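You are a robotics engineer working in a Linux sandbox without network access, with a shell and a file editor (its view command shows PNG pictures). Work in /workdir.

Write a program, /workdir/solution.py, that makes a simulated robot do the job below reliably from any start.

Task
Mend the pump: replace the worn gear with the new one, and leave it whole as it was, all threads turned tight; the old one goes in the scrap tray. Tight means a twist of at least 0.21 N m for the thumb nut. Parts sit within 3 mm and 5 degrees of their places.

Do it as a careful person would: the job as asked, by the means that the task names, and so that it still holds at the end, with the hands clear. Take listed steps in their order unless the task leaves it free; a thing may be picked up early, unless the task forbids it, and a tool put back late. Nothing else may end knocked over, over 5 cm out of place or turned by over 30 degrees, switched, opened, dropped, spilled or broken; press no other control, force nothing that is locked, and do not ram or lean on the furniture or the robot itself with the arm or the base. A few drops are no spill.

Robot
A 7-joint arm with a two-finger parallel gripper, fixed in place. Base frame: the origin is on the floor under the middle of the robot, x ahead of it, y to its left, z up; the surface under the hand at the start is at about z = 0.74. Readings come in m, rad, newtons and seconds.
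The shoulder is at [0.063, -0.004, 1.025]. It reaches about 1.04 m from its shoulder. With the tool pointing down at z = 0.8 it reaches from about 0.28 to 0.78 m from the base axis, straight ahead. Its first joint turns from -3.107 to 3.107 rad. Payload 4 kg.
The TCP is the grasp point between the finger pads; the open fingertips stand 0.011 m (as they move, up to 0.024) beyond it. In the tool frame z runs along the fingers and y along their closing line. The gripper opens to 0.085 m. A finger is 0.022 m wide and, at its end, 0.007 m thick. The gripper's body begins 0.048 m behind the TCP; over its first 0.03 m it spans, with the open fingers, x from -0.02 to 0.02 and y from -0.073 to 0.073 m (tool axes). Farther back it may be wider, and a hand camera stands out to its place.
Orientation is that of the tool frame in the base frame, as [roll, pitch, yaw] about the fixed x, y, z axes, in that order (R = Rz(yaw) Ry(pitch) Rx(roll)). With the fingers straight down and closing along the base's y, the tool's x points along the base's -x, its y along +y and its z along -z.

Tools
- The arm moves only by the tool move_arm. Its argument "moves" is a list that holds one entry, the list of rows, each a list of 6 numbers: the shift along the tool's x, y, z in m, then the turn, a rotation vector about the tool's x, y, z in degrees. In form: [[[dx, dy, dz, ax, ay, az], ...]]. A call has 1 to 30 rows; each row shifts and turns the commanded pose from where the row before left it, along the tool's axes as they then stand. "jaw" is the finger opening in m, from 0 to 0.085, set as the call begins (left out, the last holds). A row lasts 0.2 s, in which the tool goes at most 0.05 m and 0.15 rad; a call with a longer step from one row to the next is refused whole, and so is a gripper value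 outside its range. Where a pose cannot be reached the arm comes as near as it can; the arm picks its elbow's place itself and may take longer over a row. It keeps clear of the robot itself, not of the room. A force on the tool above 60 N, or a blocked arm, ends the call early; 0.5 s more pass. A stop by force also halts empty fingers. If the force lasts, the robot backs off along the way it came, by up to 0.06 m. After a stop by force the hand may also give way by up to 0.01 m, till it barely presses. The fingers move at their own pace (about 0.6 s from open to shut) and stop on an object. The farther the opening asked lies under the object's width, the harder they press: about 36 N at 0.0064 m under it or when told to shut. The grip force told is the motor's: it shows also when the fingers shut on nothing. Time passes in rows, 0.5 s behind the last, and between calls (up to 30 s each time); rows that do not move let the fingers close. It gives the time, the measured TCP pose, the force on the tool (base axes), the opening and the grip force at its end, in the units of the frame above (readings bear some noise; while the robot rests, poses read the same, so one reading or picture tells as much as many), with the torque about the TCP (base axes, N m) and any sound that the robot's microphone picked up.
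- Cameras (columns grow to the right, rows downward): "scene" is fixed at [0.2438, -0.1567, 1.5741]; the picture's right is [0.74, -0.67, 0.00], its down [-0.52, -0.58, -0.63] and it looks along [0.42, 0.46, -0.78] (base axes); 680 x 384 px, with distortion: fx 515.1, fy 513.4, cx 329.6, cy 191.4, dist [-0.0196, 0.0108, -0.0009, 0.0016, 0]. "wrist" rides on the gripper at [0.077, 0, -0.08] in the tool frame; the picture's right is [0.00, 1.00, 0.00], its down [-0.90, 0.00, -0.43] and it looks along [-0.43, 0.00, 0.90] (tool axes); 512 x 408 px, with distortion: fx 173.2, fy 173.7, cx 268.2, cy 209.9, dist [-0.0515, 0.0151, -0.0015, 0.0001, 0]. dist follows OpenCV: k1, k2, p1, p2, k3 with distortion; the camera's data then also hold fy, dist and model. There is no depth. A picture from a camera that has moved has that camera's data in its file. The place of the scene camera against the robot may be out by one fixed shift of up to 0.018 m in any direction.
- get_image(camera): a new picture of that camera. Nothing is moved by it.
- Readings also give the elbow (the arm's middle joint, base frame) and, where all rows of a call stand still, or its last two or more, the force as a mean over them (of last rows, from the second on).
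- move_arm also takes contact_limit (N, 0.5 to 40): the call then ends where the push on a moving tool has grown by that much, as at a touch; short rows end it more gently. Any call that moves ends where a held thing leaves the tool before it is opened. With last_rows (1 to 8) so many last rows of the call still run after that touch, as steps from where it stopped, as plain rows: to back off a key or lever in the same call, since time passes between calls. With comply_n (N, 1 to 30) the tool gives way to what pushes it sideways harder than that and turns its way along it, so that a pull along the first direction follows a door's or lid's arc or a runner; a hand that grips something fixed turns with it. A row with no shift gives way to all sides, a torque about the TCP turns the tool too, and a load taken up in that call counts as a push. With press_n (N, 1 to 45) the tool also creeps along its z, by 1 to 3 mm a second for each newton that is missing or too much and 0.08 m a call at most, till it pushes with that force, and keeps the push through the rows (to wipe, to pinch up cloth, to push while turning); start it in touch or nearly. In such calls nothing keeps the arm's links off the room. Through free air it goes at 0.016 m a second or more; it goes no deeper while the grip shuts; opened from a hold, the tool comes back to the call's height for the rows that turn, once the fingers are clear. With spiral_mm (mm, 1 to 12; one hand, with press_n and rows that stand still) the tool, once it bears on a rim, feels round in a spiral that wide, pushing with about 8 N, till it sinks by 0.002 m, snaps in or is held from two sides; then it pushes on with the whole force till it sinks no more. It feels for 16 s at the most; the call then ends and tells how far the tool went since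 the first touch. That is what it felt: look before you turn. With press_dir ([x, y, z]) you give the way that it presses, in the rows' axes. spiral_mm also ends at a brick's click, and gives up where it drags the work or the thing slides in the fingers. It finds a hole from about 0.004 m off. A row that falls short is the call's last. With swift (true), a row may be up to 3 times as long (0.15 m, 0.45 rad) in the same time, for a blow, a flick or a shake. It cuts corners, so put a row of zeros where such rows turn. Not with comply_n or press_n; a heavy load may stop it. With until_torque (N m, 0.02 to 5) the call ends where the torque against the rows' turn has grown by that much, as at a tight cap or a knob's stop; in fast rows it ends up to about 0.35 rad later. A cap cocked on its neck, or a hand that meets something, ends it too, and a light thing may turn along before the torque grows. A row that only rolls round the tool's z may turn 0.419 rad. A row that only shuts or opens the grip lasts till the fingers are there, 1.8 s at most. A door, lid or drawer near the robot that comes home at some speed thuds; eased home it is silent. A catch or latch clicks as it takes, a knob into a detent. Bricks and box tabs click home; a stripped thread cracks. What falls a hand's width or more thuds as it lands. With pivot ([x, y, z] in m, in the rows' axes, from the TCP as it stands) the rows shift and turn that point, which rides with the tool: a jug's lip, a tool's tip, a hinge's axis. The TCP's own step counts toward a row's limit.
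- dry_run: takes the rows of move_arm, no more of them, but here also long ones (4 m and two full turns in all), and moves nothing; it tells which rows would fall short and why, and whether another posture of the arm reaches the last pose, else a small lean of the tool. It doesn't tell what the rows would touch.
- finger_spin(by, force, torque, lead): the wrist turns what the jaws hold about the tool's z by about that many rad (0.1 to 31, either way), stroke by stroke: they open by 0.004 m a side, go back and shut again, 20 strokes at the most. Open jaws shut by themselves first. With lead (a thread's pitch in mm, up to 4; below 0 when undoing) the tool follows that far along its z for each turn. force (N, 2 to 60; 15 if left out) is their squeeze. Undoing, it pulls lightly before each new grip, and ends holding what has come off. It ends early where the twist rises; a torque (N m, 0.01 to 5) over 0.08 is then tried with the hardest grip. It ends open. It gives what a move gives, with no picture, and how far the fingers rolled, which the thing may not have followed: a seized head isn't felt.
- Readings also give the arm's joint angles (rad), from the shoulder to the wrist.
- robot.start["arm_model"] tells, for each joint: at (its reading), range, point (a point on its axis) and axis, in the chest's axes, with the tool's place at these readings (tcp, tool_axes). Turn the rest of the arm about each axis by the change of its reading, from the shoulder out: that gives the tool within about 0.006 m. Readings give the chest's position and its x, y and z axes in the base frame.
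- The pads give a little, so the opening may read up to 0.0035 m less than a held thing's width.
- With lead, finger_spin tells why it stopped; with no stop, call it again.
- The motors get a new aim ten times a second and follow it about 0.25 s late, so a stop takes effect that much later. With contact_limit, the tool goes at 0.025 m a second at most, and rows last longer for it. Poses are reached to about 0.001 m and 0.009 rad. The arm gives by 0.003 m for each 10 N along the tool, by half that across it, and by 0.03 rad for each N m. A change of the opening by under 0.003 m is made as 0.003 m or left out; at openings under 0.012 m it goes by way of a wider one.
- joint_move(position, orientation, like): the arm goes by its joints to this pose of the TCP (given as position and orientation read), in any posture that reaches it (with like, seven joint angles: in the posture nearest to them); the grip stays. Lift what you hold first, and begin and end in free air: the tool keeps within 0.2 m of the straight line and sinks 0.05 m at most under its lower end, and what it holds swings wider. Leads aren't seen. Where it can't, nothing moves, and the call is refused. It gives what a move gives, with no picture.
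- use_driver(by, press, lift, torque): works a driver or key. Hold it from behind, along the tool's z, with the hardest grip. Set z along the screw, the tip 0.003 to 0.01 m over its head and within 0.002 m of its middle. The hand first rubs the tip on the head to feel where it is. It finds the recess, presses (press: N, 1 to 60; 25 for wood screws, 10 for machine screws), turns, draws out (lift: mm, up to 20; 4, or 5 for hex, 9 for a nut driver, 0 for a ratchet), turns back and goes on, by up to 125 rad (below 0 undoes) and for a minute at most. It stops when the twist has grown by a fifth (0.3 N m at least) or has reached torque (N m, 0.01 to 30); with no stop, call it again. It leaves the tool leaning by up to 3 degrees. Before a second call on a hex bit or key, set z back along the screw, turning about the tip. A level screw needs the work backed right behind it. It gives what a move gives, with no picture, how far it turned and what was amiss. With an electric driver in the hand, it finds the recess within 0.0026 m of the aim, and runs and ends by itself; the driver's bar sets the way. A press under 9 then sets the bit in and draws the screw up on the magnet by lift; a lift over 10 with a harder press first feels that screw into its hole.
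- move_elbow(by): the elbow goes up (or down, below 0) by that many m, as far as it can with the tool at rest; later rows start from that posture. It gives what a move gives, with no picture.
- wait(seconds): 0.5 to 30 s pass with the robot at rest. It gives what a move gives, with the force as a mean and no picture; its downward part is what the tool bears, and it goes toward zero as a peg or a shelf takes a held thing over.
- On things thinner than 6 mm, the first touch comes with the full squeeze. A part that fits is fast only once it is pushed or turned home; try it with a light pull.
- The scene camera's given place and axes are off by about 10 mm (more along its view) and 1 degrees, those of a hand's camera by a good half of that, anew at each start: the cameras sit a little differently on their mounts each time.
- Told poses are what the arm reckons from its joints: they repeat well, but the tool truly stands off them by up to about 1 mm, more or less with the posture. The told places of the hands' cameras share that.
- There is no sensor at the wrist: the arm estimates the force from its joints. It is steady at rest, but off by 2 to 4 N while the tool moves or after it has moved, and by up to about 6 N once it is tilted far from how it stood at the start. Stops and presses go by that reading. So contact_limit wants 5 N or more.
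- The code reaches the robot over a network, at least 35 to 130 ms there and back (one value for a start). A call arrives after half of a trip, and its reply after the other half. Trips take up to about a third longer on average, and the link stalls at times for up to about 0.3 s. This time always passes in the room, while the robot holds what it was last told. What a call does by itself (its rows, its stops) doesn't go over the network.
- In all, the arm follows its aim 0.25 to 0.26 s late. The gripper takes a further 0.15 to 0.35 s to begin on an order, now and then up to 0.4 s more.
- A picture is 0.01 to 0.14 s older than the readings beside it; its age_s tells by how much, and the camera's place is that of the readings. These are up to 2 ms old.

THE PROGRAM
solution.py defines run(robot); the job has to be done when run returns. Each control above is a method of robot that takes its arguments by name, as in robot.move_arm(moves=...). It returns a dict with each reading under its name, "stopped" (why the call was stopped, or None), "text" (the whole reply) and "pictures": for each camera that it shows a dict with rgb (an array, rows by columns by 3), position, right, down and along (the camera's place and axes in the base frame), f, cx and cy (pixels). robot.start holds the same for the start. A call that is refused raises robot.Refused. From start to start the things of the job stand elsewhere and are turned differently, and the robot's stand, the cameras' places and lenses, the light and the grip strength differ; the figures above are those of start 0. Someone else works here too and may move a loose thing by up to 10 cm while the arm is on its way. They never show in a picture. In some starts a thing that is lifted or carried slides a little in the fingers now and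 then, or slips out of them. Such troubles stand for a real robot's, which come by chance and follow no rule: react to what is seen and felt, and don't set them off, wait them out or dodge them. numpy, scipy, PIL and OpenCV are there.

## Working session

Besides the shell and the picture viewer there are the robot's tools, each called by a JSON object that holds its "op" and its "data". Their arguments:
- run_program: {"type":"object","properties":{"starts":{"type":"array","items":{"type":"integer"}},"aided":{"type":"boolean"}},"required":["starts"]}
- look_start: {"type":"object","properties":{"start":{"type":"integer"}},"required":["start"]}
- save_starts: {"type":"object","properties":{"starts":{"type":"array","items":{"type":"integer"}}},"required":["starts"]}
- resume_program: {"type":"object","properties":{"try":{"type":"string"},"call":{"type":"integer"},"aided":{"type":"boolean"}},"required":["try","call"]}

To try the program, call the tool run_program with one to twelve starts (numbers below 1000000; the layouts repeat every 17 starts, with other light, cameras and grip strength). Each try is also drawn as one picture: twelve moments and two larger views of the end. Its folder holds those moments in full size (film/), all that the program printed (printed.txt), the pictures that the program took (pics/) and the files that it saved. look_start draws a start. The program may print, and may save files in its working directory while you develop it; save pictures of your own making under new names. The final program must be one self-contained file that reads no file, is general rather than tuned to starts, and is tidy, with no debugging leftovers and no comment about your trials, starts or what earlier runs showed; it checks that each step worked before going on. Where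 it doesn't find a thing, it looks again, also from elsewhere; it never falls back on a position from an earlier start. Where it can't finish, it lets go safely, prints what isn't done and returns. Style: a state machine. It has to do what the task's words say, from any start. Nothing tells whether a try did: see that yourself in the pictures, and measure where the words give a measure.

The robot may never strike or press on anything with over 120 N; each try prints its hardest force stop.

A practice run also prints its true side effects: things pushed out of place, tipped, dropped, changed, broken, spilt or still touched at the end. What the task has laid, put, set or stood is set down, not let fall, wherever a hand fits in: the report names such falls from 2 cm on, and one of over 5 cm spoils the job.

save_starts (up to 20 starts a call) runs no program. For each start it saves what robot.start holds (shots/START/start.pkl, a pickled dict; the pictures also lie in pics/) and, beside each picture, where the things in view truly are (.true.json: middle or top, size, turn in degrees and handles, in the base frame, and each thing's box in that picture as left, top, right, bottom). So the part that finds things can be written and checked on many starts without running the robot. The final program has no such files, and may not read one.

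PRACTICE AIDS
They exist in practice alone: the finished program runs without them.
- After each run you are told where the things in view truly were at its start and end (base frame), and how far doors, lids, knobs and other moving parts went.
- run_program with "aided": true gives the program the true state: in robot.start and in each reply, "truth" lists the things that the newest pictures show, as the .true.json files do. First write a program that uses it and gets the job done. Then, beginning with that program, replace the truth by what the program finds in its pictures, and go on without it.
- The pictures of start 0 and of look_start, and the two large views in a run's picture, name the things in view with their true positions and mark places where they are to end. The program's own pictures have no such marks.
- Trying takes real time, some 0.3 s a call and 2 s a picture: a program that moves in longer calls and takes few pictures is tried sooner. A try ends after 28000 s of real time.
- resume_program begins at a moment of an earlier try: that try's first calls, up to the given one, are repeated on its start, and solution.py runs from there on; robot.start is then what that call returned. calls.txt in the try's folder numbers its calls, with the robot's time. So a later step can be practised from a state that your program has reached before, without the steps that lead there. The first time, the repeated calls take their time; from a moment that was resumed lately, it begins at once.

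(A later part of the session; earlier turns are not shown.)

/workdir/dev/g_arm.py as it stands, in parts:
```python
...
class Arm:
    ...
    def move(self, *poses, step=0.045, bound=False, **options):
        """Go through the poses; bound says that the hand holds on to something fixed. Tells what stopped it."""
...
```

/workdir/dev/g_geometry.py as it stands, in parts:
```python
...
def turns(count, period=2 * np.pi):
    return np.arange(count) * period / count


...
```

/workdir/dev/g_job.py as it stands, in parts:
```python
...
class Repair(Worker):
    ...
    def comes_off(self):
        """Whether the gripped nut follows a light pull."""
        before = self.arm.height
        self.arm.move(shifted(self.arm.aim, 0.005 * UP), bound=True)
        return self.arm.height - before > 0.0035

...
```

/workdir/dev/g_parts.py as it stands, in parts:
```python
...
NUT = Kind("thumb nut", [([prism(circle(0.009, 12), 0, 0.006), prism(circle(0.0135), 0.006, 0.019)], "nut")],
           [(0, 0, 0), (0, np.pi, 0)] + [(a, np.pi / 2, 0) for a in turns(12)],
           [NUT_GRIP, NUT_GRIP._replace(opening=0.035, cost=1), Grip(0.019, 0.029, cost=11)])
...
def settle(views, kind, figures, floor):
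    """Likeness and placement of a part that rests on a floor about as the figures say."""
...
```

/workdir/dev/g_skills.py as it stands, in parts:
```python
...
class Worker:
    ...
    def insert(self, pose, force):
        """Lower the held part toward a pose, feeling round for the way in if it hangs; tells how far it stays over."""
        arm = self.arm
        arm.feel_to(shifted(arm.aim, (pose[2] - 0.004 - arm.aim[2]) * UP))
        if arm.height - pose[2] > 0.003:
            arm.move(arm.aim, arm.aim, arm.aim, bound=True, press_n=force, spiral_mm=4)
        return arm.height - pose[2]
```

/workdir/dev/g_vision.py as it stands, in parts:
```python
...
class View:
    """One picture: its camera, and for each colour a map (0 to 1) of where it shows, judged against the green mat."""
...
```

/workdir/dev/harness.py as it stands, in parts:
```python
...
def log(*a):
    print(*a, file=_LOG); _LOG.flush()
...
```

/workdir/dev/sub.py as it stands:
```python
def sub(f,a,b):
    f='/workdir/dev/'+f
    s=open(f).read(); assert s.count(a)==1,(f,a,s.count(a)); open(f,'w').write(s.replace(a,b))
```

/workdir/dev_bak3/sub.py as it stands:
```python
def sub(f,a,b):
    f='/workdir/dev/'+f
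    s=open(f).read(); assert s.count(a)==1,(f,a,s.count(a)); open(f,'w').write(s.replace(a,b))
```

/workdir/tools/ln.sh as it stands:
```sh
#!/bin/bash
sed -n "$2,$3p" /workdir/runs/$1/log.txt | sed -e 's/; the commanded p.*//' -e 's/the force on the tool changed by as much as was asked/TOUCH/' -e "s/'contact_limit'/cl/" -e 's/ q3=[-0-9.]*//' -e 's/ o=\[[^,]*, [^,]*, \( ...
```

```bash
cd /workdir; n=$(grep -n "doesn't find its stud" runs/037_start0/log.txt | head -1 | cut -d: -f1); tools/ln.sh 037_start0 $((n-14)) $((n+95)) 190
```

```text
 [237] move1 {'jaw': 0} t=485.3 p=[0.4904 0.3825 0.7668] h=1.574 q7=0.37 F=[1.2, 0.3, 0.2] Mz=0.06 w=0.0276 
## SAG thumb nut 10.7
 [238] move1 {'jaw': 0.044} t=486.5 p=[0.4904 0.3825 0.7668] h=1.574 q7=0.37 F=[1.2, 0.4, 0.2] Mz=0.06 w=0.0444 
 [239] move1 t=487.2 p=[0.4901 0.3822 0.7776] h=1.574 q7=0.38 F=[-0.7, 0.6, 0.3] Mz=-0.01 w=0.0444 
 [240] move1 {'jaw': 0} t=488.4 p=[0.4902 0.3822 0.7775] h=1.574 q7=0.38 F=[-0.6, 0.7, 0.5] Mz=-0.01 w=0.028 
> lift thumb nut (real 725)
 [241] move7 {cl: 15} t=490.3 p=[0.4901 0.3824 0.808 ] h=1.574 q7=0.40 F=[-0.7, -1.7, 0.5] Mz=0.04 w=0.028 
< lift [-0.0001 0. 0.0273] tilt 180.0 yaw 93.3 Grip(width=0.0275, opening=0.044, low=0.0035, high=0.0165, cost=0)
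 [242] move14 t=493.8 p=[0.6105 0.3042 0.8671] h=3.006 q7=2.06 F=[-2.2, 0.0, 0.8] Mz=0.07 w=0.028 
 [243] move1 t=494.5 p=[0.6094 0.305 0.8664] h=3.006 q7=2.06 F=[-1.9, -0.2, 0.0] Mz=0.04 w=0.028 
> insert (real 734)
 [244] move8 {cl: 7} t=496.1 p=[0.6098 0.3044 0.8532] h=3.006 q7=2.04 F=[-1.4, -1.3, 2.1] Mz=0.03 w=0.0276 stopped in row 5: TOUCH
 [245] move3 {'press_n': 6, 'spiral_mm': 4} t=513.3 p=[0.6097 0.3042 0.8526] h=3.005 q7=2.04 F=[-0.1, -12.0, 6.2] Mz=-0.07 w=0.0276 the tool went since the first touch: [-0.0003, 0.0, -0.000
< insert 17.8 mm
!! SETBACK the thumb nut doesn't find its stud
> get_clear (real 758)
 [246] move6 {cl: 15} t=515.0 p=[0.6059 0.312 0.8767] h=3.013 q7=2.06 F=[-1.7, 0.0, -2.0] Mz=0.03 w=0.0276 
> park (real 760)
 [247] move7 t=517.1 p=[0.4569 0.2507 0.791 ] h=2.88 q7=1.55 F=[-0.5, -1.8, 2.0] Mz=0.03 w=0.0276 
 [248] move8 {cl: 7} t=518.7 p=[0.4571 0.2501 0.7774] h=2.88 q7=1.53 F=[-1.0, 0.6, 3.5] Mz=0.12 w=0.0276 stopped in row 5: TOUCH
 [249] move1 {'jaw': 0.044} t=519.9 p=[0.4571 0.2501 0.7773] h=2.88 q7=1.53 F=[-0.7, 0.7, 3.0] Mz=0.12 w=0.0444 
 [250] move1 t=520.6 p=[0.4572 0.2502 0.8224] h=2.88 q7=1.59 F=[-0.9, 0.3, 0.5] Mz=-0.04 w=0.0444 
> fit_nuts (real 767)
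> start_thread thumb nut (real 767)
> pick thumb nut (real 767)
 [251] move4 {'jaw': 0.085} t=522.7 p=[0.4211 0.2389 0.8991] h=2.881 q7=1.63 F=[-0.4, -0.5, -0.3] Mz=0.12 w=0.0851 
 [252] image 
 T thumb nut [0.457, 0.25, 0.749] y112.0 t0
 [253] move6 {'jaw': 0.085} t=524.7 p=[0.5291 0.1489 0.8988] h=2.354 q7=1.49 F=[0.5, 1.3, 1.1] Mz=0.07 w=0.0851 
 [254] image
 [255] move6 {'jaw': 0.085} t=526.8 p=[0.5292 0.288 0.9 ] h=2.355 q7=1.33 F=[-0.6, -1.5, -0.1] Mz=0.07 w=0.0851 
 [256] image
 search thumb nut 3 0.78 [0.4568 0.2499 0.749 ] t0 y-2.0 | 0.75 [0.4569 0.2501 0.749 ] t180 y176.9 | 0.73 [0.4559 0.2512 0.7528] t90 y27.7
< identify 0.8093892025947571 [0.4568 0.2499 0.749 ] t0 askew False
 [257] move5 {'jaw': 0.044} t=529.7 p=[0.4564 0.2503 0.8122] h=2.355 q7=1.13 F=[-0.1, -1.3, 0.4] Mz=-0.06 w=0.0441 
 [258] image
 search thumb nut 4 0.78 [0.4568 0.2498 0.749 ] t0 y-0.1 | 0.75 [0.4569 0.2501 0.749 ] t180 y177.2 | 0.73 [0.4559 0.2512 0.7529] t90 y26.4
< identify 0.8093300151824951 [0.4568 0.2498 0.749 ] t0 askew False
 [259] move10 {cl: 8} t=532.9 p=[0.4567 0.2502 0.7671] h=2.356 q7=1.07 F=[-0.3, -0.3, 2.8] Mz=0.05 w=0.0441 
 [260] move1 {'jaw': 0} t=534.7 p=[0.4568 0.2498 0.7672] h=2.355 q7=1.08 F=[0.2, 0.3, 1.3] Mz=-0.03 w=0.0276 
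> lift thumb nut (real 786)
 [261] move7 {cl: 15} t=536.7 p=[0.4571 0.2501 0.7974] h=2.355 q7=1.11 F=[-0.5, -1.0, 1.2] Mz=-0.01 w=0.0276 
< lift [0. 0. 0.0277] tilt 180.0 yaw 135.0 Grip(width=0.0275, opening=0.044, low=0.0035, high=0.0165, cost=0)
 [262] move8 t=538.9 p=[0.6095 0.3042 0.8674] h=3.007 q7=2.05 F=[0.4, -2.0, 0.7] Mz=0.07 w=0.0276 
> insert (real 792)
 [263] move8 {cl: 7} t=540.9 p=[0.6097 0.3044 0.8421] h=3.005 q7=2.04 F=[0.9, -0.2, 2.1] Mz=0.08 w=0.0276 stopped in row 7: TOUCH
 [264] move3 {'press_n': 6, 'spiral_mm': 4} t=558.1 p=[0.6094 0.3045 0.8415] h=2.967 q7=2.00 F=[7.5, 2.1, 6.3] Mz=0.08 w=0.0276 the tool went since the first touch: [-0.0001, -0.0001, -0.000
< insert 6.3 mm
 [265] move13 {'press_n': 5} t=566.1 p=[0.6097 0.3044 0.8405] h=-2.027 q7=-2.44 F=[7.5, 3.3, 4.3] Mz=0.04 w=0.0273 
 [266] move1 t=566.8 p=[0.6097 0.3044 0.8405] h=-2.028 q7=-2.44 F=[9.3, 3.2, -3.0] Mz=-0.01 w=0.0273 
 [267] move1 {'jaw': 0.044} t=568.4 p=[0.6097 0.3044 0.8405] h=-2.028 q7=-2.44 F=[-1.5, 0.0, 1.3] Mz=0.01 w=0.0437 
 [268] move1 t=569.1 p=[0.6037 0.3034 0.8847] h=-2.028 q7=-2.45 F=[1.5, -0.3, -0.3] Mz=0.16 w=0.0437 
> run_down thumb nut (real 833)
> touch (real 833)
 [269] move3 {'jaw': 0.001} t=570.9 p=[0.6097 0.3043 0.8767] h=-2.028 q7=-2.44 F=[-0.7, 0.1, 1.2] Mz=0.1 w=0.0 
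 [270] move8 {cl: 6} t=572.8 p=[0.6104 0.3045 0.8575] h=-2.028 q7=-2.44 F=[-0.6, 0.5, 3.0] Mz=0.09 w=0.0 stopped in row 7: TOUCH
 [271] move1 t=573.5 p=[0.6081 0.3047 0.8753] h=-2.028 q7=-2.44 F=[-0.6, -0.5, -0.2] Mz=0.06 w=0.0 
< touch 6.6 mm
 [272] move30 {'jaw': 0.044} t=580.7 p=[0.6083 0.3041 0.8723] h=2.033 q7=1.21 F=[0.5, -1.7, -0.1] Mz=-0.05 w=0.0441 
 [273] move8 {'jaw': 0.044} t=582.9 p=[0.6094 0.3048 0.8722] h=3.008 q7=2.12 F=[-3.2, 0.9, 0.4] Mz=0.1 w=0.0441 
 [274] move7 {cl: 8} t=584.8 p=[0.609 0.3049 0.8421] h=3.006 q7=2.10 F=[-0.7, -0.5, 2.0] Mz=0.13 w=0.0441 
 [275] move1 {'jaw': 0} t=586.5 p=[0.6089 0.3046 0.8421] h=3.006 q7=2.10 F=[-1.6, -1.2, 2.3] Mz=0.14 w=0.0276 
 [276] move13 {'until_torque': 0.45} t=591.4 p=[0.6093 0.3036 0.8411] h=-1.998 q7=-2.06 F=[0.7, -2.7, 3.7] Mz=0.05 w=0.0276 
 [277] move1 {'jaw': 0.044} t=592.5 p=[0.6087 0.3044 0.8404] h=-1.998 q7=-2.07 F=[0.7, -0.4, 0.0] Mz=-0.02 w=0.0444 
 [278] move1 t=593.2 p=[0.6088 0.3044 0.8405] h=-1.998 q7=-2.06 F=[0.8, -0.4, 0.1] Mz=-0.02 w=0.0444 
 [279] move13 t=598.1 p=[0.6086 0.3036 0.8404] h=3.012 q7=2.05 F=[-2.2, -0.3, 0.9] Mz=0.01 w=0.0444 
 [280] move1 t=598.9 p=[0.6092 0.3047 0.8403] h=3.009 q7=2.05 F=[-1.4, 0.0, 0.7] Mz=-0.01 w=0.0444 
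 [281] move1 {'jaw': 0} t=600.5 p=[0.609 0.3044 0.8413] h=3.004 q7=2.04 F=[0.1, -0.4, 0.1] Mz=-0.03 w=0.0276 
 [282] move13 {'until_torque': 0.45} t=605.5 p=[0.6095 0.3037 0.8403] h=-2.0 q7=-2.05 F=[-0.3, -2.8, 3.9] Mz=0.07 w=0.0276 
 [283] move1 {'jaw': 0.044} t=606.6 p=[0.6093 0.3052 0.839 ] h=-2.002 q7=-2.06 F=[0.7, -0.9, 1.4] Mz=0.11 w=0.0448 
 [284] move1 t=607.4 p=[0.6094 0.3052 0.8393] h=-2.0 q7=-2.05 F=[0.7, -0.9, 1.5] Mz=0.1 w=0.0448 
 [285] move13 t=612.2 p=[0.61 0.3042 0.8393] h=3.007 q7=2.00 F=[-1.6, -1.4, 1.4] Mz=-0.01 w=0.0448 
 [286] move1 t=613.0 p=[0.6094 0.3049 0.8403] h=3.004 q7=2.00 F=[-1.3, -2.5, 1.3] Mz=0.01 w=0.0448 
 [287] move1 t=613.7 p=[0.6088 0.3043 0.8391] h=3.004 q7=1.99 F=[-1.0, -1.1, 1.2] Mz=0.06 w=0.0448 
 [288] move1 {'jaw': 0} t=615.4 p=[0.6087 0.3046 0.8395] h=3.002 q7=1.99 F=[-0.7, -1.1, 0.6] Mz=0.03 w=0.0273 
 [289] move13 {'until_torque': 0.45} t=620.3 p=[0.6093 0.3037 0.8383] h=-2.002 q7=-2.00 F=[-0.8, -2.5, 0.3] Mz=-0.04 w=0.0273 
 [290] move1 {'jaw': 0.044} t=621.4 p=[0.6092 0.3048 0.8387] h=-1.993 q7=-2.00 F=[-2.4, -0.1, 0.2] Mz=-0.04 w=0.0441 
 [291] move1 t=622.2 p=[0.6093 0.3046 0.8387] h=-1.993 q7=-2.00 F=[-2.4, -0.1, 0.2] Mz=-0.04 w=0.0441 
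 [292] move13 t=627.0 p=[0.6094 0.304 0.8386] h=3.008 q7=2.04 F=[-1.0, 0.1, 0.3] Mz=-0.08 w=0.0441 
 [293] move1 {'jaw': 0} t=628.7 p=[0.6086 0.3046 0.8386] h=3.008 q7=2.04 F=[0.6, 0.7, 0.4] Mz=-0.07 w=0.028 
 [294] move13 {'until_torque': 0.45} t=633.5 p=[0.6094 0.3035 0.8371] h=-1.997 q7=-1.99 F=[1.5, -3.8, 1.2] Mz=-0.08 w=0.028 
 [295] move1 {'jaw': 0.044} t=634.6 p=[0.6089 0.3048 0.8377] h=-1.999 q7=-2.00 F=[-0.5, 0.2, -0.5] Mz=-0.1 w=0.0444 
 [296] move1 t=635.4 p=[0.609 0.3045 0.8375] h=-1.997 q7=-2.00 F=[-0.6, 0.1, -0.4] Mz=-0.1 w=0.0444 
 [297] move13 t=640.9 p=[0.6086 0.3052 0.8372] h=3.004 q7=2.03 F=[0.4, -0.7, -1.3] Mz=0.06 w=0.0444 
 [298] move1 t=642.4 p=[0.6094 0.3047 0.8373] h=3.004 q7=2.03 F=[0.2, -0.2, 0.1] Mz=0.04 w=0.0444 
 [299] move1 {'jaw': 0} t=644.1 p=[0.6094 0.3046 0.8373] h=3.007 q7=2.03 F=[-1.4, 0.0, 0.8] Mz=0.03 w=0.0269 
 [300] move13 {'until_torque': 0.45} t=648.9 p=[0.6097 0.3039 0.8362] h=-1.993 q7=-2.02 F=[0.2, 0.1, 1.9] Mz=-0.03 w=0.0269 
 [301] move1 {'jaw': 0.044} t=650.1 p=[0.6097 0.3039 0.8364] h=-1.993 q7=-2.02 F=[0.0, 0.5, 1.9] Mz=-0.01 w=0.0437 
 [302] move1 t=650.8 p=[0.6097 0.3038 0.8362] h=-1.993 q7=-2.02 F=[0.0, 0.6, 2.0] Mz=-0.01 w=0.0437 
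 [303] move13 t=655.7 p=[0.6098 0.3041 0.8367] h=3.009 q7=1.99 F=[-0.7, -0.9, 1.5] Mz=-0.02 w=0.0437 
 [304] move1 {'jaw': 0} t=657.0 p=[0.6098 0.3042 0.8367] h=3.009 q7=1.99 F=[0.2, 0.2, 1.3] Mz=0.0 w=0.028 
 [305] move11 {'until_torque': 0.45} t=661.1 p=[0.6098 0.3042 0.8357] h=-1.17 q7=-1.24 F=[-0.5, 0.1, 3.3] Mz=-0.07 w=0.028 
 [306] move1 {'jaw': 0.044} t=662.2 p=[0.609 0.3043 0.8351] h=-1.168 q7=-1.24 F=[0.0, -0.5, 0.7] Mz=-0.01 w=0.0444 
 [307] move1 t=663.1 p=[0.6093 0.3045 0.8707] h=-1.168 q7=-1.26 F=[-0.8, -0.8, 1.4] Mz=-0.01 w=0.0444 
> touch (real 959)
 [308] move3 {'jaw': 0.001} t=664.7 p=[0.609 0.3044 0.876 ] h=-1.168 q7=-1.27 F=[-1.2, -1.7, -0.6] Mz=-0.05 w=0.0 
 [309] move8 {cl: 6} t=666.7 p=[0.6091 0.3037 0.8514] h=-1.168 q7=-1.25 F=[-2.4, 0.9, 4.0] Mz=-0.05 w=0.0 stopped in row 7: TOUCH
 [310] move1 t=667.4 p=[0.6096 0.3051 0.8764] h=-1.168 q7=-1.27 F=[-0.7, -0.2, 0.0] Mz=0.0 w=0.0 
< touch 0.5 mm
> fit_nuts (real 965)
> start_thread thumb nut (real 965)
> pick thumb nut (real 965)
 [311] move8 {'jaw': 0.085} t=670.7 p=[0.3913 0.164 0.8995] h=-1.168 q7=-1.01 F=[0.4, 0.0, 1.7] Mz=0.0 w=0.0851 
 [312] image 
 T thumb nut [0.61, 0.304, 0.818] y-9.0 t0
 [313] move6 {'jaw': 0.085} t=672.7 p=[0.5128 0.094 0.899 ] h=-1.168 q7=-0.80 F=[0.0, 0.5, 1.7] Mz=0.06 w=0.0851 
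 [314] image
 [315] move6 {'jaw': 0.085} t=674.7 p=[0.5117 0.2338 0.8996] h=-1.166 q7=-1.10 F=[-0.1, 0.0, 1.1] Mz=-0.06 w=0.0851 
 [316] image
 search thumb nut 3 0.78 [0.4898 0.1211 0.749 ] t0 y-1.9 | 0.76 [0.4897 0.1215 0.749 ] t180 y175.7 | 0.74 [0.4891 0.1212 0.753 ] t90 y-86.0
```

```bash
cd /workdir; python3 - <<'E'
import re,glob,numpy as np
rows=[]
for f in sorted(glob.glob('runs/0[23]*/log.txt')):
    L=[l for l in open(f)]
    ctx=None; prev=None
    for l in L:
        if l.startswith('> '): 
            w=l.split()[1]
            if w in('unscrew','start_thread','run_down','tighten_nuts','park','get_clear'): ctx=w
        m=re.match(r'\s+\[(\d+)\] move(\d+) (\{.*?\})? ?t=([\d.]+) p=\[([^\]]*)\].*F=\[([^\]]*)\].*w=([\d.]+)',l)
        if not m: continue
        cur=(int(m[2]),m[3] or '',float(m[5].split()[2]),float(m[6].split(',')[2]),float(m[7]),int(m[1]))
        if prev and prev[0]==13 and 'jaw' not in prev[1] and 'until' not in prev[1] and 0.024<prev[4]<0.031 and cur[0]==1 and not cur[1] and ctx in('unscrew','start_thread') and 0.83<prev[2]<0.856:
            rows.append((ctx,round((cur[2]-prev[2])*1000,1),cur[3],round(prev[2],4),f.split('/')[1],cur[5]))
        prev=cur
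from collections import Counter
for c in('unscrew','start_thread'):
    r=[x for x in rows if x[0]==c]
    print(c,len(r)); print(sorted(Counter(round(x[1]*2)/2 for x in r).items()))
    print([x[1:] for x in r if 0.9<x[1]<3.9])
    held=[x for x in r if x[1]<0.9]; free=[x for x in r if x[1]>3]
    print('Fz held',np.percentile([x[2] for x in held],[0,5,50,95,100]))
    if free: print('Fz free',np.percentile([x[2] for x in free],[0,5,50,95,100]), 'z',np.percentile([x[3] for x in free],[0,50,100]))
E
tools/ln.sh 037_start0 462 585 190 | grep -v "image$\|jaw': 0.085"
```

```text
unscrew 414
[(0.0, 356), (3.0, 1), (3.5, 4), (4.0, 8), (4.5, 18), (5.0, 11), (5.5, 11), (6.0, 4), (7.0, 1)]
[(3.3, -2.1, 0.8433, '023_start47', 84), (3.3, -2.0, 0.8433, '026_start10', 86), (3.6, -2.4, 0.8444, '026_start10', 94), (3.8, -2.5, 0.8449, '028_start11', 144), (3.2, -1.0, 0.8438, '035_start213', 82), (3.8, 0.4, 0.8439, '037_start1', 147), (3.4, -2.0, 0.845, '037_start11', 144)]
Fz held [-15.1   -12.325  -9.3    -5.9    -3.2  ]
Fz free [-2.9   -2.415 -1.15   0.6    2.1  ] z [0.8424 0.8437 0.8451]
start_thread 25
[(0.0, 25)]
[]
Fz held [-5.3  -4.58 -3.   -1.1  -0.6 ]
## SAG thumb nut 11.0
 [321] move1 {'jaw': 0.044} t=682.9 p=[0.4894 0.1215 0.7667] h=-1.049 q7=-0.58 F=[-0.4, -0.7, 1.0] Mz=0.05 w=0.0444 
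 [322] move1 t=683.6 p=[0.4892 0.1214 0.7778] h=-1.049 q7=-0.59 F=[0.5, 0.6, -0.9] Mz=-0.11 w=0.0444 
 [323] move1 {'jaw': 0} t=685.5 p=[0.4893 0.1214 0.7779] h=-1.049 q7=-0.59 F=[0.5, 0.6, -0.8] Mz=-0.11 w=0.028 
> lift thumb nut (real 991)
 [324] move7 {cl: 15} t=687.5 p=[0.4898 0.122 0.8082] h=-1.049 q7=-0.63 F=[0.1, -1.2, 0.3] Mz=-0.07 w=0.028 
< lift [0.0003 0. 0.0272] tilt 179.7 yaw -59.9 Grip(width=0.0275, opening=0.044, low=0.0035, high=0.0165, cost=0)
 [325] move30 t=689.9 p=[0.5223 0.1414 0.8742] h=-0.009 q7=0.11 F=[0.2, -1.4, 0.2] Mz=-0.02 w=0.0 stopped in row 10: the held thing left the tool
!! SETBACK the thumb nut slipped out of the fingers
> get_clear (real 998)
 [326] move1 {'jaw': 0.012} t=691.0 p=[0.5222 0.1416 0.8741] h=-0.009 q7=0.11 F=[0.3, -1.8, -0.1] Mz=-0.03 w=0.0119 
 [327] move2 {cl: 15} t=692.0 p=[0.5219 0.1412 0.8795] h=-0.009 q7=0.10 F=[-0.6, -1.7, 0.1] Mz=0.0 w=0.0119 
> fit_nuts (real 1000)
 [329] image 
 T thumb nut [0.55, 0.17, 0.753] y-84.0 t51
 search thumb nut 3 0.67 [0.5489 0.1684 0.749 ] t0 y-2.2 | 0.64 [0.5503 0.1691 0.749 ] t180 y175.5 | 0.63 [0.5511 0.1685 0.753 ] t90 y-91.1
< identify 0.703488199710846 [0.5489 0.1684 0.749 ] t0 askew True
> start_thread thumb nut (real 1012)
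> pick thumb nut (real 1012)
 search thumb nut 3 0.63 [0.5499 0.1686 0.749 ] t180 y-179.3 | 0.62 [0.5496 0.1683 0.749 ] t0 y2.6 | 0.57 [0.5519 0.1686 0.753 ] t90 y99.6
 search thumb nut 3 0.68 [0.551 0.1692 0.7537] t65 y-142.7 | 0.66 [0.5489 0.1672 0.7507] t107 y-116.9 | 0.66 [0.5506 0.1695 0.7528] t66 y-118.5
< identify 0.6526454973220825 [0.5496 0.1683 0.749 ] t0 askew True
 [340] move4 {'jaw': 0.044} t=709.6 p=[0.5495 0.168 0.8118] h=-0.003 q7=0.12 F=[0.0, -1.3, 1.3] Mz=-0.03 w=0.0444 
 search thumb nut 4 0.57 [0.5474 0.1685 0.7529] t90 y-97.6 | 0.57 [0.5496 0.1682 0.749 ] t0 y0.3 | 0.57 [0.5497 0.1686 0.749 ] t180 y-179.9
 search thumb nut 4 0.67 [0.5511 0.1694 0.753 ] t65 y-150.6 | 0.65 [0.5506 0.1695 0.753 ] t67 y-129.9 | 0.60 [0.548 0.1686 0.753 ] t116 y-172.1
< identify 0.6034412074089051 [0.5496 0.1682 0.749 ] t0 askew True
 [342] move9 {cl: 8} t=713.1 p=[0.5497 0.169 0.7671] h=-0.005 q7=0.14 F=[0.4, 0.2, 1.8] Mz=0.05 w=0.0444 
 [343] move1 {'jaw': 0} t=714.9 p=[0.5493 0.1691 0.7674] h=0.004 q7=0.16 F=[0.3, -0.6, 0.5] Mz=0.01 w=0.0297 
> lift thumb nut (real 1034)
 [344] move7 {cl: 15} t=717.6 p=[0.5497 0.1685 0.7971] h=0.004 q7=0.13 F=[-0.9, 0.5, -0.5] Mz=-0.12 w=0.0297 
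< lift [0.0003 0. 0.0279] tilt 180.0 yaw -0.1 Grip(width=0.0275, opening=0.044, low=0.0035, high=0.0165, cost=0)
> pick thumb nut (real 1038)
> park (real 1038)
 [345] move7 t=719.7 p=[0.4575 0.2499 0.7922] h=0.004 q7=-0.02 F=[-0.3, -1.4, 1.9] Mz=0.0 w=0.0297 
 [346] move8 {cl: 7} t=721.7 p=[0.4568 0.2497 0.7672] h=0.004 q7=0.00 F=[0.4, -1.1, 2.3] Mz=-0.03 w=0.0297 stopped in row 7: TOUCH
 [347] move1 {'jaw': 0.044} t=722.9 p=[0.4572 0.2502 0.7672] h=0.004 q7=-0.00 F=[0.1, -1.5, 2.0] Mz=0.0 w=0.0441 
 [348] move2 t=723.9 p=[0.4566 0.2506 0.8128] h=0.002 q7=-0.06 F=[-0.9, -1.3, 0.8] Mz=-0.11 w=0.0441 
> pick thumb nut (real 1050)
 [350] image 
 T thumb nut [0.458, 0.252, 0.752] y-84.0 t52
 search thumb nut 3 0.68 [0.4552 0.251 0.749 ] t0 y0.1 | 0.68 [0.4563 0.2513 0.749 ] t180 y-178.6 | 0.67 [0.4579 0.2511 0.7529] t90 y-90.1
< identify 0.710397093296051 [0.4552 0.251 0.749 ] t0 askew False
 [355] move4 {'jaw': 0.044} t=732.9 p=[0.4559 0.2514 0.8121] h=0.0 q7=-0.06 F=[-1.3, 0.9, 0.5] Mz=0.03 w=0.0448 
 [356] move1 t=733.7 p=[0.4559 0.2515 0.8121] h=0.0 q7=-0.06 F=[-1.3, 1.0, 0.4] Mz=0.03 w=0.0448 
 [357] move1 t=734.6 p=[0.455 0.2511 0.8125] h=0.0 q7=-0.05 F=[-1.8, 0.2, -0.3] Mz=0.06 w=0.0448 
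 search thumb nut 4 0.67 [0.4552 0.2508 0.749 ] t0 y-2.1 | 0.65 [0.4579 0.2508 0.7529] t90 y-89.4 | 0.64 [0.4575 0.2515 0.753 ] t90 y-68.5
 search thumb nut 4 0.77 [0.4573 0.2522 0.7494] t71 y-127.4 | 0.73 [0.4568 0.2523 0.7503] t71 y-118.9 | 0.68 [0.4558 0.2493 0.751 ] t113 y-90.1
< identify 0.6978556203842163 [0.4552 0.2508 0.749 ] t0 askew False
 [359] move10 {cl: 8} t=738.5 p=[0.454 0.2512 0.7675] h=0.0 q7=-0.01 F=[-0.5, -0.2, 2.6] Mz=0.04 w=0.0448 
 [360] move1 {'jaw': 0} t=740.3 p=[0.4551 0.2519 0.7677] h=0.0 q7=-0.02 F=[-0.8, -0.2, 1.4] Mz=0.01 w=0.0297 
> lift thumb nut (real 1073)
 [361] move7 {cl: 15} t=743.0 p=[0.4547 0.2513 0.7976] h=0.0 q7=-0.06 F=[-0.6, 1.0, 0.4] Mz=0.01 w=0.0297 
< lift [ 0.0002 -0. 0.0282] tilt 179.9 yaw 2.1 Grip(width=0.0275, opening=0.044, low=0.0035, high=0.0165, cost=0)
 [362] move24 t=748.4 p=[0.6083 0.1962 0.8679] h=2.843 q7=2.48 F=[-1.7, 0.4, 1.8] Mz=0.07 w=0.0297 
 [363] move1 t=749.2 p=[0.61 0.1963 0.8678] h=2.841 q7=2.48 F=[-2.2, 0.1, -0.5] Mz=0.06 w=0.0297 
> insert (real 1086)
 [364] move8 {cl: 7} t=751.1 p=[0.6105 0.1964 0.8496] h=2.843 q7=2.48 F=[0.2, -0.8, 1.4] Mz=0.03 w=0.0287 stopped in row 7: TOUCH
 [365] move3 {'press_n': 6, 'spiral_mm': 4} t=762.6 p=[0.6174 0.1903 0.8469] h=2.841 q7=2.48 F=[-0.2, -0.3, 6.8] Mz=-0.02 w=0.0287 the tool went since the first touch: [0.0071, -0.0059, -0.0
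< insert 11.2 mm
 [366] move13 {'press_n': 5} t=770.6 p=[0.6173 0.1872 0.845 ] h=-2.177 q7=-1.98 F=[1.1, -5.0, 6.1] Mz=0.03 w=0.0287 
 [367] move1 t=771.4 p=[0.6163 0.1906 0.8476] h=-2.169 q7=-1.98 F=[0.6, -3.6, 1.2] Mz=-0.07 w=0.0287 
 [368] move1 {'jaw': 0.044} t=772.5 p=[0.6154 0.1915 0.8476] h=-2.169 q7=-1.98 F=[0.2, -0.3, -0.4] Mz=-0.09 w=0.0444 
 [369] move1 t=773.2 p=[0.6154 0.1911 0.8929] h=-2.169 q7=-2.01 F=[-1.6, -1.3, 0.2] Mz=0.03 w=0.0444 
> run_down thumb nut (real 1125)
> touch (real 1125)
 [370] move3 {'jaw': 0.001} t=774.8 p=[0.6089 0.1986 0.8743] h=-2.168 q7=-2.01 F=[-1.6, -3.9, 1.4] Mz=0.02 w=0.0 
 [371] move8 {cl: 6} t=777.1 p=[0.6086 0.1974 0.8458] h=-2.168 q7=-1.99 F=[0.1, 0.0, 1.6] Mz=0.03 w=0.0 stopped in row 8: TOUCH
 [372] move1 t=777.9 p=[0.6103 0.1969 0.876 ] h=-2.177 q7=-2.02 F=[-0.8, -2.4, 0.1] Mz=-0.1 w=0.0 
< touch -5.1 mm
!! SETBACK the thumb nut isn't on its stud
> get_clear (real 1130)
 [373] move1 {'jaw': 0.012} t=779.2 p=[0.6101 0.1965 0.876 ] h=-2.175 q7=-2.02 F=[-0.6, -2.6, 0.2] Mz=-0.08 w=0.0119 
 [374] move1 {cl: 15} t=780.0 p=[0.6099 0.1966 0.8795] h=-2.177 q7=-2.02 F=[0.4, -1.1, -1.6] Mz=-0.07 w=0.0119 
> fit_nuts (real 1132)
> start_thread thumb nut (real 1132)
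> pick thumb nut (real 1132)
 [376] image 
 T thumb nut [1.037, 0.37, 0.747] y70.0 t105
 search thumb nut 3 
 search thumb nut 3 0.33 [0.5653 0.2539 0.7997] t15 y-1.0 | 0.32 [0.5657 0.2502 0.8029] t110 y80.0 | 0.32 [0.565 0.2516 0.8033] t87 y-32.2
< identify 0 [0.6095 0.1964 0.817 ] t0 askew False
> touch (real 1150)
 [381] move5 {'jaw': 0.001} t=792.6 p=[0.6098 0.1953 0.8958] h=-1.65 q7=-1.55 F=[-1.1, -0.6, 0.8] Mz=-0.16 w=0.0 
 [382] move12 {cl: 6} t=795.8 p=[0.6088 0.1954 0.846 ] h=-1.65 q7=-1.52 F=[0.1, -0.7, 0.5] Mz=0.0 w=0.0 stopped in row 12: TOUCH
 [383] move2 t=797.5 p=[0.6103 0.1972 0.8955] h=-1.649 q7=-1.57 F=[-0.3, -0.1, 0.0] Mz=-0.02 w=0.0 
< touch -4.9 mm
 search thumb nut 3 0.09 [0.6514 0.3449 0.753 ] t90 y156.7 | 0.09 [0.6498 0.343 0.753 ] t90 y-161.4 | 0.08 [0.6505 0.3419 0.753 ] t90 y-155.1
 search thumb nut 3 
< identify 0 [0.6095 0.1964 0.817 ] t0 askew False
```

```bash
cd /workdir/dev; python3 - <<'E'
from sub import sub
sub('g_job.py','return self.arm.height - before > 0.0035','return self.arm.height - before > 0.0012')
sub('g_parts.py','''[(0, 0, 0), (0, np.pi, 0)] + [(a, np.pi / 2, 0) for a in turns(12)],''','''[(0, 0, 0), (0, np.pi, 0)] + [(a, tilt, 0) for tilt in (0.91, np.pi / 2) for a in turns(10)],''')
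E
cat > t30.py <<'E'
import sys,re,glob,pickle,os
sys.path.insert(0,'/workdir/dev')
from g_job import *
from multiprocessing import Pool
def cases():
    for f in sorted(glob.glob('/workdir/runs/0[23]*/log.txt')):
        d=os.path.dirname(f); imgs=[]; fresh=False
        for l in open(f):
            m=re.match(r'\s+\[(\d+)\] image',l)
            if m: imgs.append(int(m[1])); fresh=True
            m=re.match(r'\s+search thumb nut ([34]) (0\.[5-9])',l)
            if m and fresh:
                fresh=False; yield d,imgs[-int(m[1]):]
def load(c):
    d,ns=c; views=[]; truth=None
    for n in ns:
        (k,pic,tr),mount,table,pump,pose=pickle.load(open(f'{d}/pic{n:03d}.pkl','rb'))
        views.append(View(pic,mount)); truth=tr or truth
    return views,truth,table
def work(c):
    try: views,truth,table=load(c)
    except Exception as e: return None
    nuts=[t for t in truth or [] if t['name']=='thumb nut' and 0.74<t['centre'][2]<0.757]
    if not nuts: return None
    mid=np.mean([v.origin for v in views],0)
    t=min(nuts,key=lambda t:np.linalg.norm((t['centre']-mid)[:2]))
    if np.linalg.norm((t['centre']-mid)[:2])>0.1: return None
    best={}
    for rest in NUT.rests:
        s,p=settle(views,NUT,np.r_[np.array(t['centre'][:2])+0.001,rest],table)
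        k=int(round(np.degrees(rest[1]))); best[k]=max(best.get(k,0),round(float(s),2))
    return c[0].split('/')[-1],c[1],t['tilt'],best
if __name__=='__main__':
    cs=list(cases()); print(len(cs))
    with Pool(4) as p: R=[r for r in p.map(work,cs) if r]
    pickle.dump(R,open('nutcases.pkl','wb'))
    up=[r for r in R if r[2]<10]
    print('upright',len(up))
    for k in (180,52,90): print(k,np.percentile([r[3][0]-r[3][k] for r in up],[0,2,10,50,100]).round(3))
    for r in R:
        if r[2]>=10: print(r)
E
time python3 t30.py
```

```text
294
upright 107
180 [-0.01  0.01  0.03  0.1   0.21]
52 [0.01  0.011 0.02  0.03  0.04 ]
90 [0.04 0.05 0.05 0.07 0.13]
('026_start10', [204, 206, 208], 90, {0: 0.62, 180: 0.63, 52: 0.67, 90: 0.78})
('026_start10', [210, 212, 214], 90, {0: 0.67, 180: 0.66, 52: 0.7, 90: 0.76})
('026_start10', [210, 212, 214, 217], 90, {0: 0.69, 180: 0.54, 52: 0.68, 90: 0.75})
('026_start10', [228, 230, 232], 90, {0: 0.67, 180: 0.57, 52: 0.68, 90: 0.82})
('026_start10', [228, 230, 232, 235], 90, {0: 0.58, 180: 0.46, 52: 0.65, 90: 0.78})
('026_start14', [418, 420, 422], 90, {0: 0.55, 180: 0.58, 52: 0.63, 90: 0.75})
('026_start14', [424, 426, 428], 90, {0: 0.63, 180: 0.67, 52: 0.68, 90: 0.76})
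('026_start14', [430, 432, 434], 90, {0: 0.64, 180: 0.67, 52: 0.69, 90: 0.76})
('026_start14', [430, 432, 434, 438], 90, {0: 0.64, 180: 0.64, 52: 0.67, 90: 0.74})
('026_start14', [448, 450, 452], 90, {0: 0.63, 180: 0.66, 52: 0.66, 90: 0.79})
('026_start14', [448, 450, 452, 454], 90, {0: 0.63, 180: 0.61, 52: 0.64, 90: 0.76})
('026_start14', [464, 466, 468], 90, {0: 0.65, 180: 0.66, 52: 0.66, 90: 0.79})
('026_start14', [464, 466, 468, 472], 90, {0: 0.64, 180: 0.6, 52: 0.64, 90: 0.76})
('026_start14', [481, 483, 485], 90, {0: 0.64, 180: 0.66, 52: 0.67, 90: 0.79})
('026_start14', [481, 483, 485, 487], 90, {0: 0.63, 180: 0.61, 52: 0.64, 90: 0.75})
('026_start14', [497, 499, 501], 90, {0: 0.63, 180: 0.65, 52: 0.66, 90: 0.78})
('026_start14', [497, 499, 501, 503], 90, {0: 0.63, 180: 0.6, 52: 0.64, 90: 0.75})
('026_start14', [515, 517, 519], 90, {0: 0.64, 180: 0.65, 52: 0.67, 90: 0.79})
('026_start14', [515, 517, 519, 523], 90, {0: 0.64, 180: 0.6, 52: 0.64, 90: 0.75})
('026_start14', [533, 535, 537], 90, {0: 0.64, 180: 0.66, 52: 0.67, 90: 0.79})
('026_start14', [533, 535, 537, 541], 90, {0: 0.64, 180: 0.62, 52: 0.65, 90: 0.77})
('026_start14', [552, 554, 556], 90, {0: 0.63, 180: 0.65, 52: 0.66, 90: 0.79})
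('026_start14', [552, 554, 556, 558], 90, {0: 0.64, 180: 0.6, 52: 0.63, 90: 0.76})
('026_start14', [567, 569, 571], 90, {0: 0.64, 180: 0.67, 52: 0.67, 90: 0.78})
('026_start14', [567, 569, 571, 573], 90, {0: 0.64, 180: 0.63, 52: 0.66, 90: 0.75})
('026_start14', [583, 585, 587], 90, {0: 0.63, 180: 0.67, 52: 0.66, 90: 0.79})
('026_start14', [583, 585, 587, 590], 90, {0: 0.63, 180: 0.63, 52: 0.64, 90: 0.76})
('026_start14', [602, 604, 606], 90, {0: 0.63, 180: 0.68, 52: 0.66, 90: 0.78})
('026_start14', [602, 604, 606, 608], 90, {0: 0.63, 180: 0.64, 52: 0.65, 90: 0.76})
('026_start14', [618, 620, 622], 90, {0: 0.64, 180: 0.67, 52: 0.65, 90: 0.79})
('026_start14', [618, 620, 622, 625], 90, {0: 0.64, 180: 0.64, 52: 0.64, 90: 0.76})
('026_start14', [635, 637, 639], 90, {0: 0.63, 180: 0.66, 52: 0.67, 90: 0.79})
('026_start14', [635, 637, 639, 641], 90, {0: 0.63, 180: 0.64, 52: 0.65, 90: 0.76})
('026_start14', [650, 652, 654], 90, {0: 0.63, 180: 0.68, 52: 0.66, 90: 0.79})
('026_start14', [650, 652, 654, 656], 90, {0: 0.63, 180: 0.63, 52: 0.64, 90: 0.75})
('026_start14', [666, 668, 670], 90, {0: 0.63, 180: 0.69, 52: 0.66, 90: 0.78})
('026_start14', [666, 668, 670, 673], 90, {0: 0.64, 180: 0.64, 52: 0.64, 90: 0.76})
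('026_start14', [687, 689, 691], 90, {0: 0.63, 180: 0.67, 52: 0.65, 90: 0.79})
('026_start14', [687, 689, 691, 695], 90, {0: 0.63, 180: 0.63, 52: 0.64, 90: 0.75})
('026_start14', [706, 708, 710], 90, {0: 0.62, 180: 0.67, 52: 0.65, 90: 0.78})
('026_start14', [706, 708, 710, 712], 90, {0: 0.63, 180: 0.63, 52: 0.64, 90: 0.76})
('026_start14', [722, 724, 726], 90, {0: 0.63, 180: 0.68, 52: 0.65, 90: 0.79})
('026_start14', [722, 724, 726, 729], 90, {0: 0.64, 180: 0.63, 52: 0.64, 90: 0.76})
('026_start14', [741, 743, 745], 90, {0: 0.63, 180: 0.67, 52: 0.65, 90: 0.79})
('026_start14', [741, 743, 745, 748], 90, {0: 0.63, 180: 0.64, 52: 0.64, 90: 0.76})
('026_start14', [757, 759, 761], 90, {0: 0.63, 180: 0.67, 52: 0.65, 90: 0.79})
('026_start14', [757, 759, 761, 764], 90, {0: 0.63, 180: 0.62, 52: 0.63, 90: 0.75})
('026_start14', [776, 778, 780], 90, {0: 0.64, 180: 0.68, 52: 0.66, 90: 0.79})
('026_start14', [776, 778, 780, 783], 90, {0: 0.64, 180: 0.64, 52: 0.64, 90: 0.76})
('026_start14', [794, 796, 798], 90, {0: 0.63, 180: 0.66, 52: 0.66, 90: 0.78})
('026_start14', [794, 796, 798, 800], 90, {0: 0.63, 180: 0.61, 52: 0.63, 90: 0.75})
('026_start14', [812, 814, 816], 90, {0: 0.63, 180: 0.67, 52: 0.66, 90: 0.78})
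('026_start14', [812, 814, 816, 818], 90, {0: 0.63, 180: 0.63, 52: 0.64, 90: 0.75})
('026_start14', [829, 831, 833], 90, {0: 0.63, 180: 0.67, 52: 0.66, 90: 0.78})
('026_start14', [829, 831, 833, 837], 90, {0: 0.64, 180: 0.63, 52: 0.64, 90: 0.76})
('026_start14', [847, 849, 851], 90, {0: 0.63, 180: 0.68, 52: 0.65, 90: 0.79})
('026_start14', [847, 849, 851, 854], 90, {0: 0.63, 180: 0.63, 52: 0.64, 90: 0.75})
('027_start1', [123, 125, 127], 90, {0: 0.61, 180: 0.64, 52: 0.65, 90: 0.78})
('027_start1', [129, 131, 133], 90, {0: 0.62, 180: 0.63, 52: 0.65, 90: 0.78})
('027_start1', [129, 131, 133, 135], 90, {0: 0.67, 180: 0.52, 52: 0.67, 90: 0.78})
('027_start1', [145, 147, 149], 90, {0: 0.68, 180: 0.67, 52: 0.75, 90: 0.78})
('027_start1', [145, 147, 149, 153], 90, {0: 0.16, 180: 0.17, 52: 0.17, 90: 0.21})
('027_start1', [155, 157, 159], 90, {0: 0.61, 180: 0.62, 52: 0.63, 90: 0.75})
('027_start1', [161, 163, 165], 90, {0: 0.61, 180: 0.65, 52: 0.62, 90: 0.75})
('027_start1', [161, 163, 165, 169], 90, {0: 0.65, 180: 0.66, 52: 0.65, 90: 0.77})
('027_start1', [179, 181, 183], 90, {0: 0.66, 180: 0.67, 52: 0.73, 90: 0.78})
('027_start1', [179, 181, 183, 186], 90, {0: 0.6, 180: 0.57, 52: 0.7, 90: 0.76})
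('027_start7', [92, 94, 96], 90, {0: 0.59, 180: 0.61, 52: 0.65, 90: 0.82})
('027_start7', [98, 100, 102], 90, {0: 0.6, 180: 0.63, 52: 0.66, 90: 0.81})
('027_start7', [98, 100, 102, 104], 90, {0: 0.61, 180: 0.65, 52: 0.71, 90: 0.8})
('027_start7', [116, 118, 120], 90, {0: 0.64, 180: 0.64, 52: 0.68, 90: 0.78})
('027_start7', [116, 118, 120, 123], 90, {0: 0.58, 180: 0.53, 52: 0.68, 90: 0.77})
('037_start0', [329, 331, 333], 51, {0: 0.67, 180: 0.64, 52: 0.72, 90: 0.62})
('037_start0', [335, 337, 339], 51, {0: 0.62, 180: 0.63, 52: 0.69, 90: 0.57})
('037_start0', [335, 337, 339, 341], 51, {0: 0.57, 180: 0.57, 52: 0.68, 90: 0.54})
('037_start0', [350, 352, 354], 52, {0: 0.68, 180: 0.68, 52: 0.75, 90: 0.67})
('037_start0', [350, 352, 354, 358], 52, {0: 0.67, 180: 0.62, 52: 0.75, 90: 0.65})
('037_start15', [392, 394, 396], 180, {0: 0.6, 180: 0.81, 52: 0.63, 90: 0.59})
('037_start15', [398, 400, 402], 180, {0: 0.63, 180: 0.81, 52: 0.65, 90: 0.62})
('037_start15', [398, 400, 402, 406], 180, {0: 0.58, 180: 0.81, 52: 0.54, 90: 0.52})
('037_start15', [415, 417, 419], 180, {0: 0.63, 180: 0.81, 52: 0.65, 90: 0.63})
('037_start15', [421, 423, 425], 180, {0: 0.63, 180: 0.81, 52: 0.65, 90: 0.62})
('037_start15', [421, 423, 425, 427], 180, {0: 0.57, 180: 0.81, 52: 0.55, 90: 0.52})
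('037_start15', [436, 438, 440], 90, {0: 0.6, 180: 0.6, 52: 0.65, 90: 0.77})
('037_start15', [436, 438, 440, 444], 90, {0: 0.59, 180: 0.51, 52: 0.66, 90: 0.78})
('037_start16', [403, 405, 407], 180, {0: 0.54, 180: 0.7, 52: 0.66, 90: 0.61})
('037_start16', [409, 411, 413], 180, {0: 0.68, 180: 0.77, 52: 0.68, 90: 0.64})
('037_start16', [415, 417, 419], 180, {0: 0.66, 180: 0.75, 52: 0.67, 90: 0.64})
('037_start16', [415, 417, 419, 422], 180, {0: 0.52, 180: 0.73, 52: 0.53, 90: 0.48})
('037_start16', [431, 433, 435], 90, {0: 0.65, 180: 0.66, 52: 0.66, 90: 0.8})
('037_start16', [431, 433, 435, 438], 90, {0: 0.62, 180: 0.54, 52: 0.67, 90: 0.79})
real	0m47.758s
user	1m32.657s
sys	0m0.586s
```

```bash
cd /workdir; tools/ln.sh 037_start1 548 560 260; tools/ln.sh 037_start1 334 358 230; grep -h -B1 "^< insert" runs/037_*/log.txt | grep spiral | sed -e 's/.*press_n.: \([0-9]*\).*F=\(\[[^]]*\]\).*w=[0-9.]* \(.\{25\}\).*/\1 \2 \3/' | sort | head -50 | column -c 200
```

```text
> insert (real 1366)
 [382] move8 {cl: 7} t=789.7 p=[0.6091 0.1461 0.8541] h=2.758 q7=2.70 F=[1.6, 0.4, 1.5] Mz=0.27 w=0.0273 stopped in row 5: TOUCH
 [383] move3 {'press_n': 6, 'spiral_mm': 4} t=806.8 p=[0.6087 0.1462 0.8536] h=2.728 q7=2.64 F=[-2.0, -1.0, 9.7] Mz=0.19 w=0.0273 the tool went since the first touch: [-0.0005, 0.0001, -0.0006]
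< insert 19.2 mm
!! SETBACK the thumb nut doesn't find its stud
> get_clear (real 1395)
 [384] move6 {cl: 15} t=808.4 p=[0.6087 0.1463 0.8537] h=2.728 q7=2.63 F=[1.0, -0.5, 1.2] Mz=0.1 w=0.0273 stopped in row 5: TOUCH
> park (real 1398)
 [385] move7 t=809.8 p=[0.5338 0.1735 0.8748] h=2.67 q7=2.51 F=[-0.2, -0.7, 1.2] Mz=0.06 w=0.0 stopped in row 4: the held thing left the tool
!! SETBACK the thumb nut slipped out of the fingers
 [386] move1 {'jaw': 0.012} t=811.0 p=[0.5338 0.1734 0.8747] h=2.67 q7=2.51 F=[-0.1, -0.4, 1.3] Mz=0.07 w=0.012 
 [387] move1 {cl: 15} t=811.8 p=[0.5332 0.1736 0.8789] h=2.67 q7=2.51 F=[-0.7, -0.5, 1.0] Mz=-0.13 w=0.012 
> fit_nuts (real 1401)
 [234] move1 t=451.8 p=[0.6102 0.2008 0.8647] h=1.573 q7=0.78 F=[1.1, 0.1, -1.9] Mz=0.14 w=0.0561 
> insert (real 657)
 [235] move12 {cl: 7} t=454.5 p=[0.6099 0.2001 0.8224] h=1.573 q7=0.76 F=[-0.3, 0.2, 0.4] Mz=0.27 w=0.0561 stopped in row 11: TOUCH
 [236] move3 {'press_n': 10, 'spiral_mm': 4} t=471.7 p=[0.6097 0.1998 0.8214] h=1.576 q7=0.78 F=[0.9, -2.5, 9.5] Mz=-0.06 w=0.0561 the tool went since the first touch: [-0.0003, -0.0008, -0.0008]
< insert 10.7 mm
 [237] move7 {cl: 15} t=473.7 p=[0.6092 0.1998 0.8459] h=1.574 q7=0.79 F=[2.6, 0.5, -4.6] Mz=-0.24 w=0.0561 
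 [238] move1 t=474.4 p=[0.6078 0.2017 0.8596] h=1.574 q7=0.81 F=[0.3, 1.7, -2.5] Mz=-0.05 w=0.0561 
 [239] move1 t=475.2 p=[0.6093 0.2005 0.8635] h=1.574 q7=0.81 F=[0.6, 2.1, -2.6] Mz=-0.11 w=0.0561 
> insert (real 749)
 [240] move12 {cl: 7} t=476.5 p=[0.6101 0.2006 0.856 ] h=1.574 q7=0.81 F=[1.2, 0.4, -2.0] Mz=0.03 w=0.0561 stopped in row 4: TOUCH
 [241] move3 {'press_n': 10, 'spiral_mm': 4} t=495.8 p=[0.6101 0.1988 0.8208] h=1.585 q7=0.81 F=[3.9, 3.5, 6.8] Mz=-0.98 w=0.0561 the tool went since the first touch: [0.0004, -0.0009, -0.0011]
< insert 10.1 mm
 [242] move7 {cl: 15} t=497.8 p=[0.61 0.1989 0.8417] h=1.592 q7=0.83 F=[6.6, 6.6, -7.6] Mz=-1.16 w=0.0561 
 [243] move3 t=499.4 p=[0.6071 0.1985 0.868 ] h=1.608 q7=0.87 F=[-0.5, 0.7, -0.1] Mz=0.36 w=0.0561 
 [244] move1 t=500.2 p=[0.6093 0.1995 0.8661] h=1.581 q7=0.85 F=[-0.2, -0.5, -0.5] Mz=0.3 w=0.0561 
 [245] move1 t=501.0 p=[0.6096 0.2003 0.8655] h=1.573 q7=0.84 F=[-0.2, -0.5, -1.1] Mz=0.14 w=0.0561 
> insert (real 861)
 [246] move12 {cl: 7} t=504.0 p=[0.6099 0.1996 0.8211] h=1.573 q7=0.81 F=[-0.6, -1.7, -2.6] Mz=0.12 w=0.0561 stopped in row 12: TOUCH
 [247] move3 {'press_n': 10, 'spiral_mm': 4} t=521.1 p=[0.61 0.199 0.8202] h=1.585 q7=0.84 F=[1.4, 1.6, 7.6] Mz=-0.41 w=0.0561 the tool went since the first touch: [0.0003, -0.0006, -0.001]
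< insert 9.5 mm
 [248] move7 {cl: 15} t=523.1 p=[0.61 0.1986 0.8424] h=1.589 q7=0.86 F=[5.4, 2.8, -5.8] Mz=-0.65 w=0.0561 
!! SETBACK the cover doesn't go on
> get_clear (real 953)
 [249] move6 {cl: 15} t=525.0 p=[0.6093 0.1978 0.8737] h=1.602 q7=0.90 F=[2.0, 0.4, -1.0] Mz=-0.04 w=0.0561 
> park (real 956)bash: column: command not found
```

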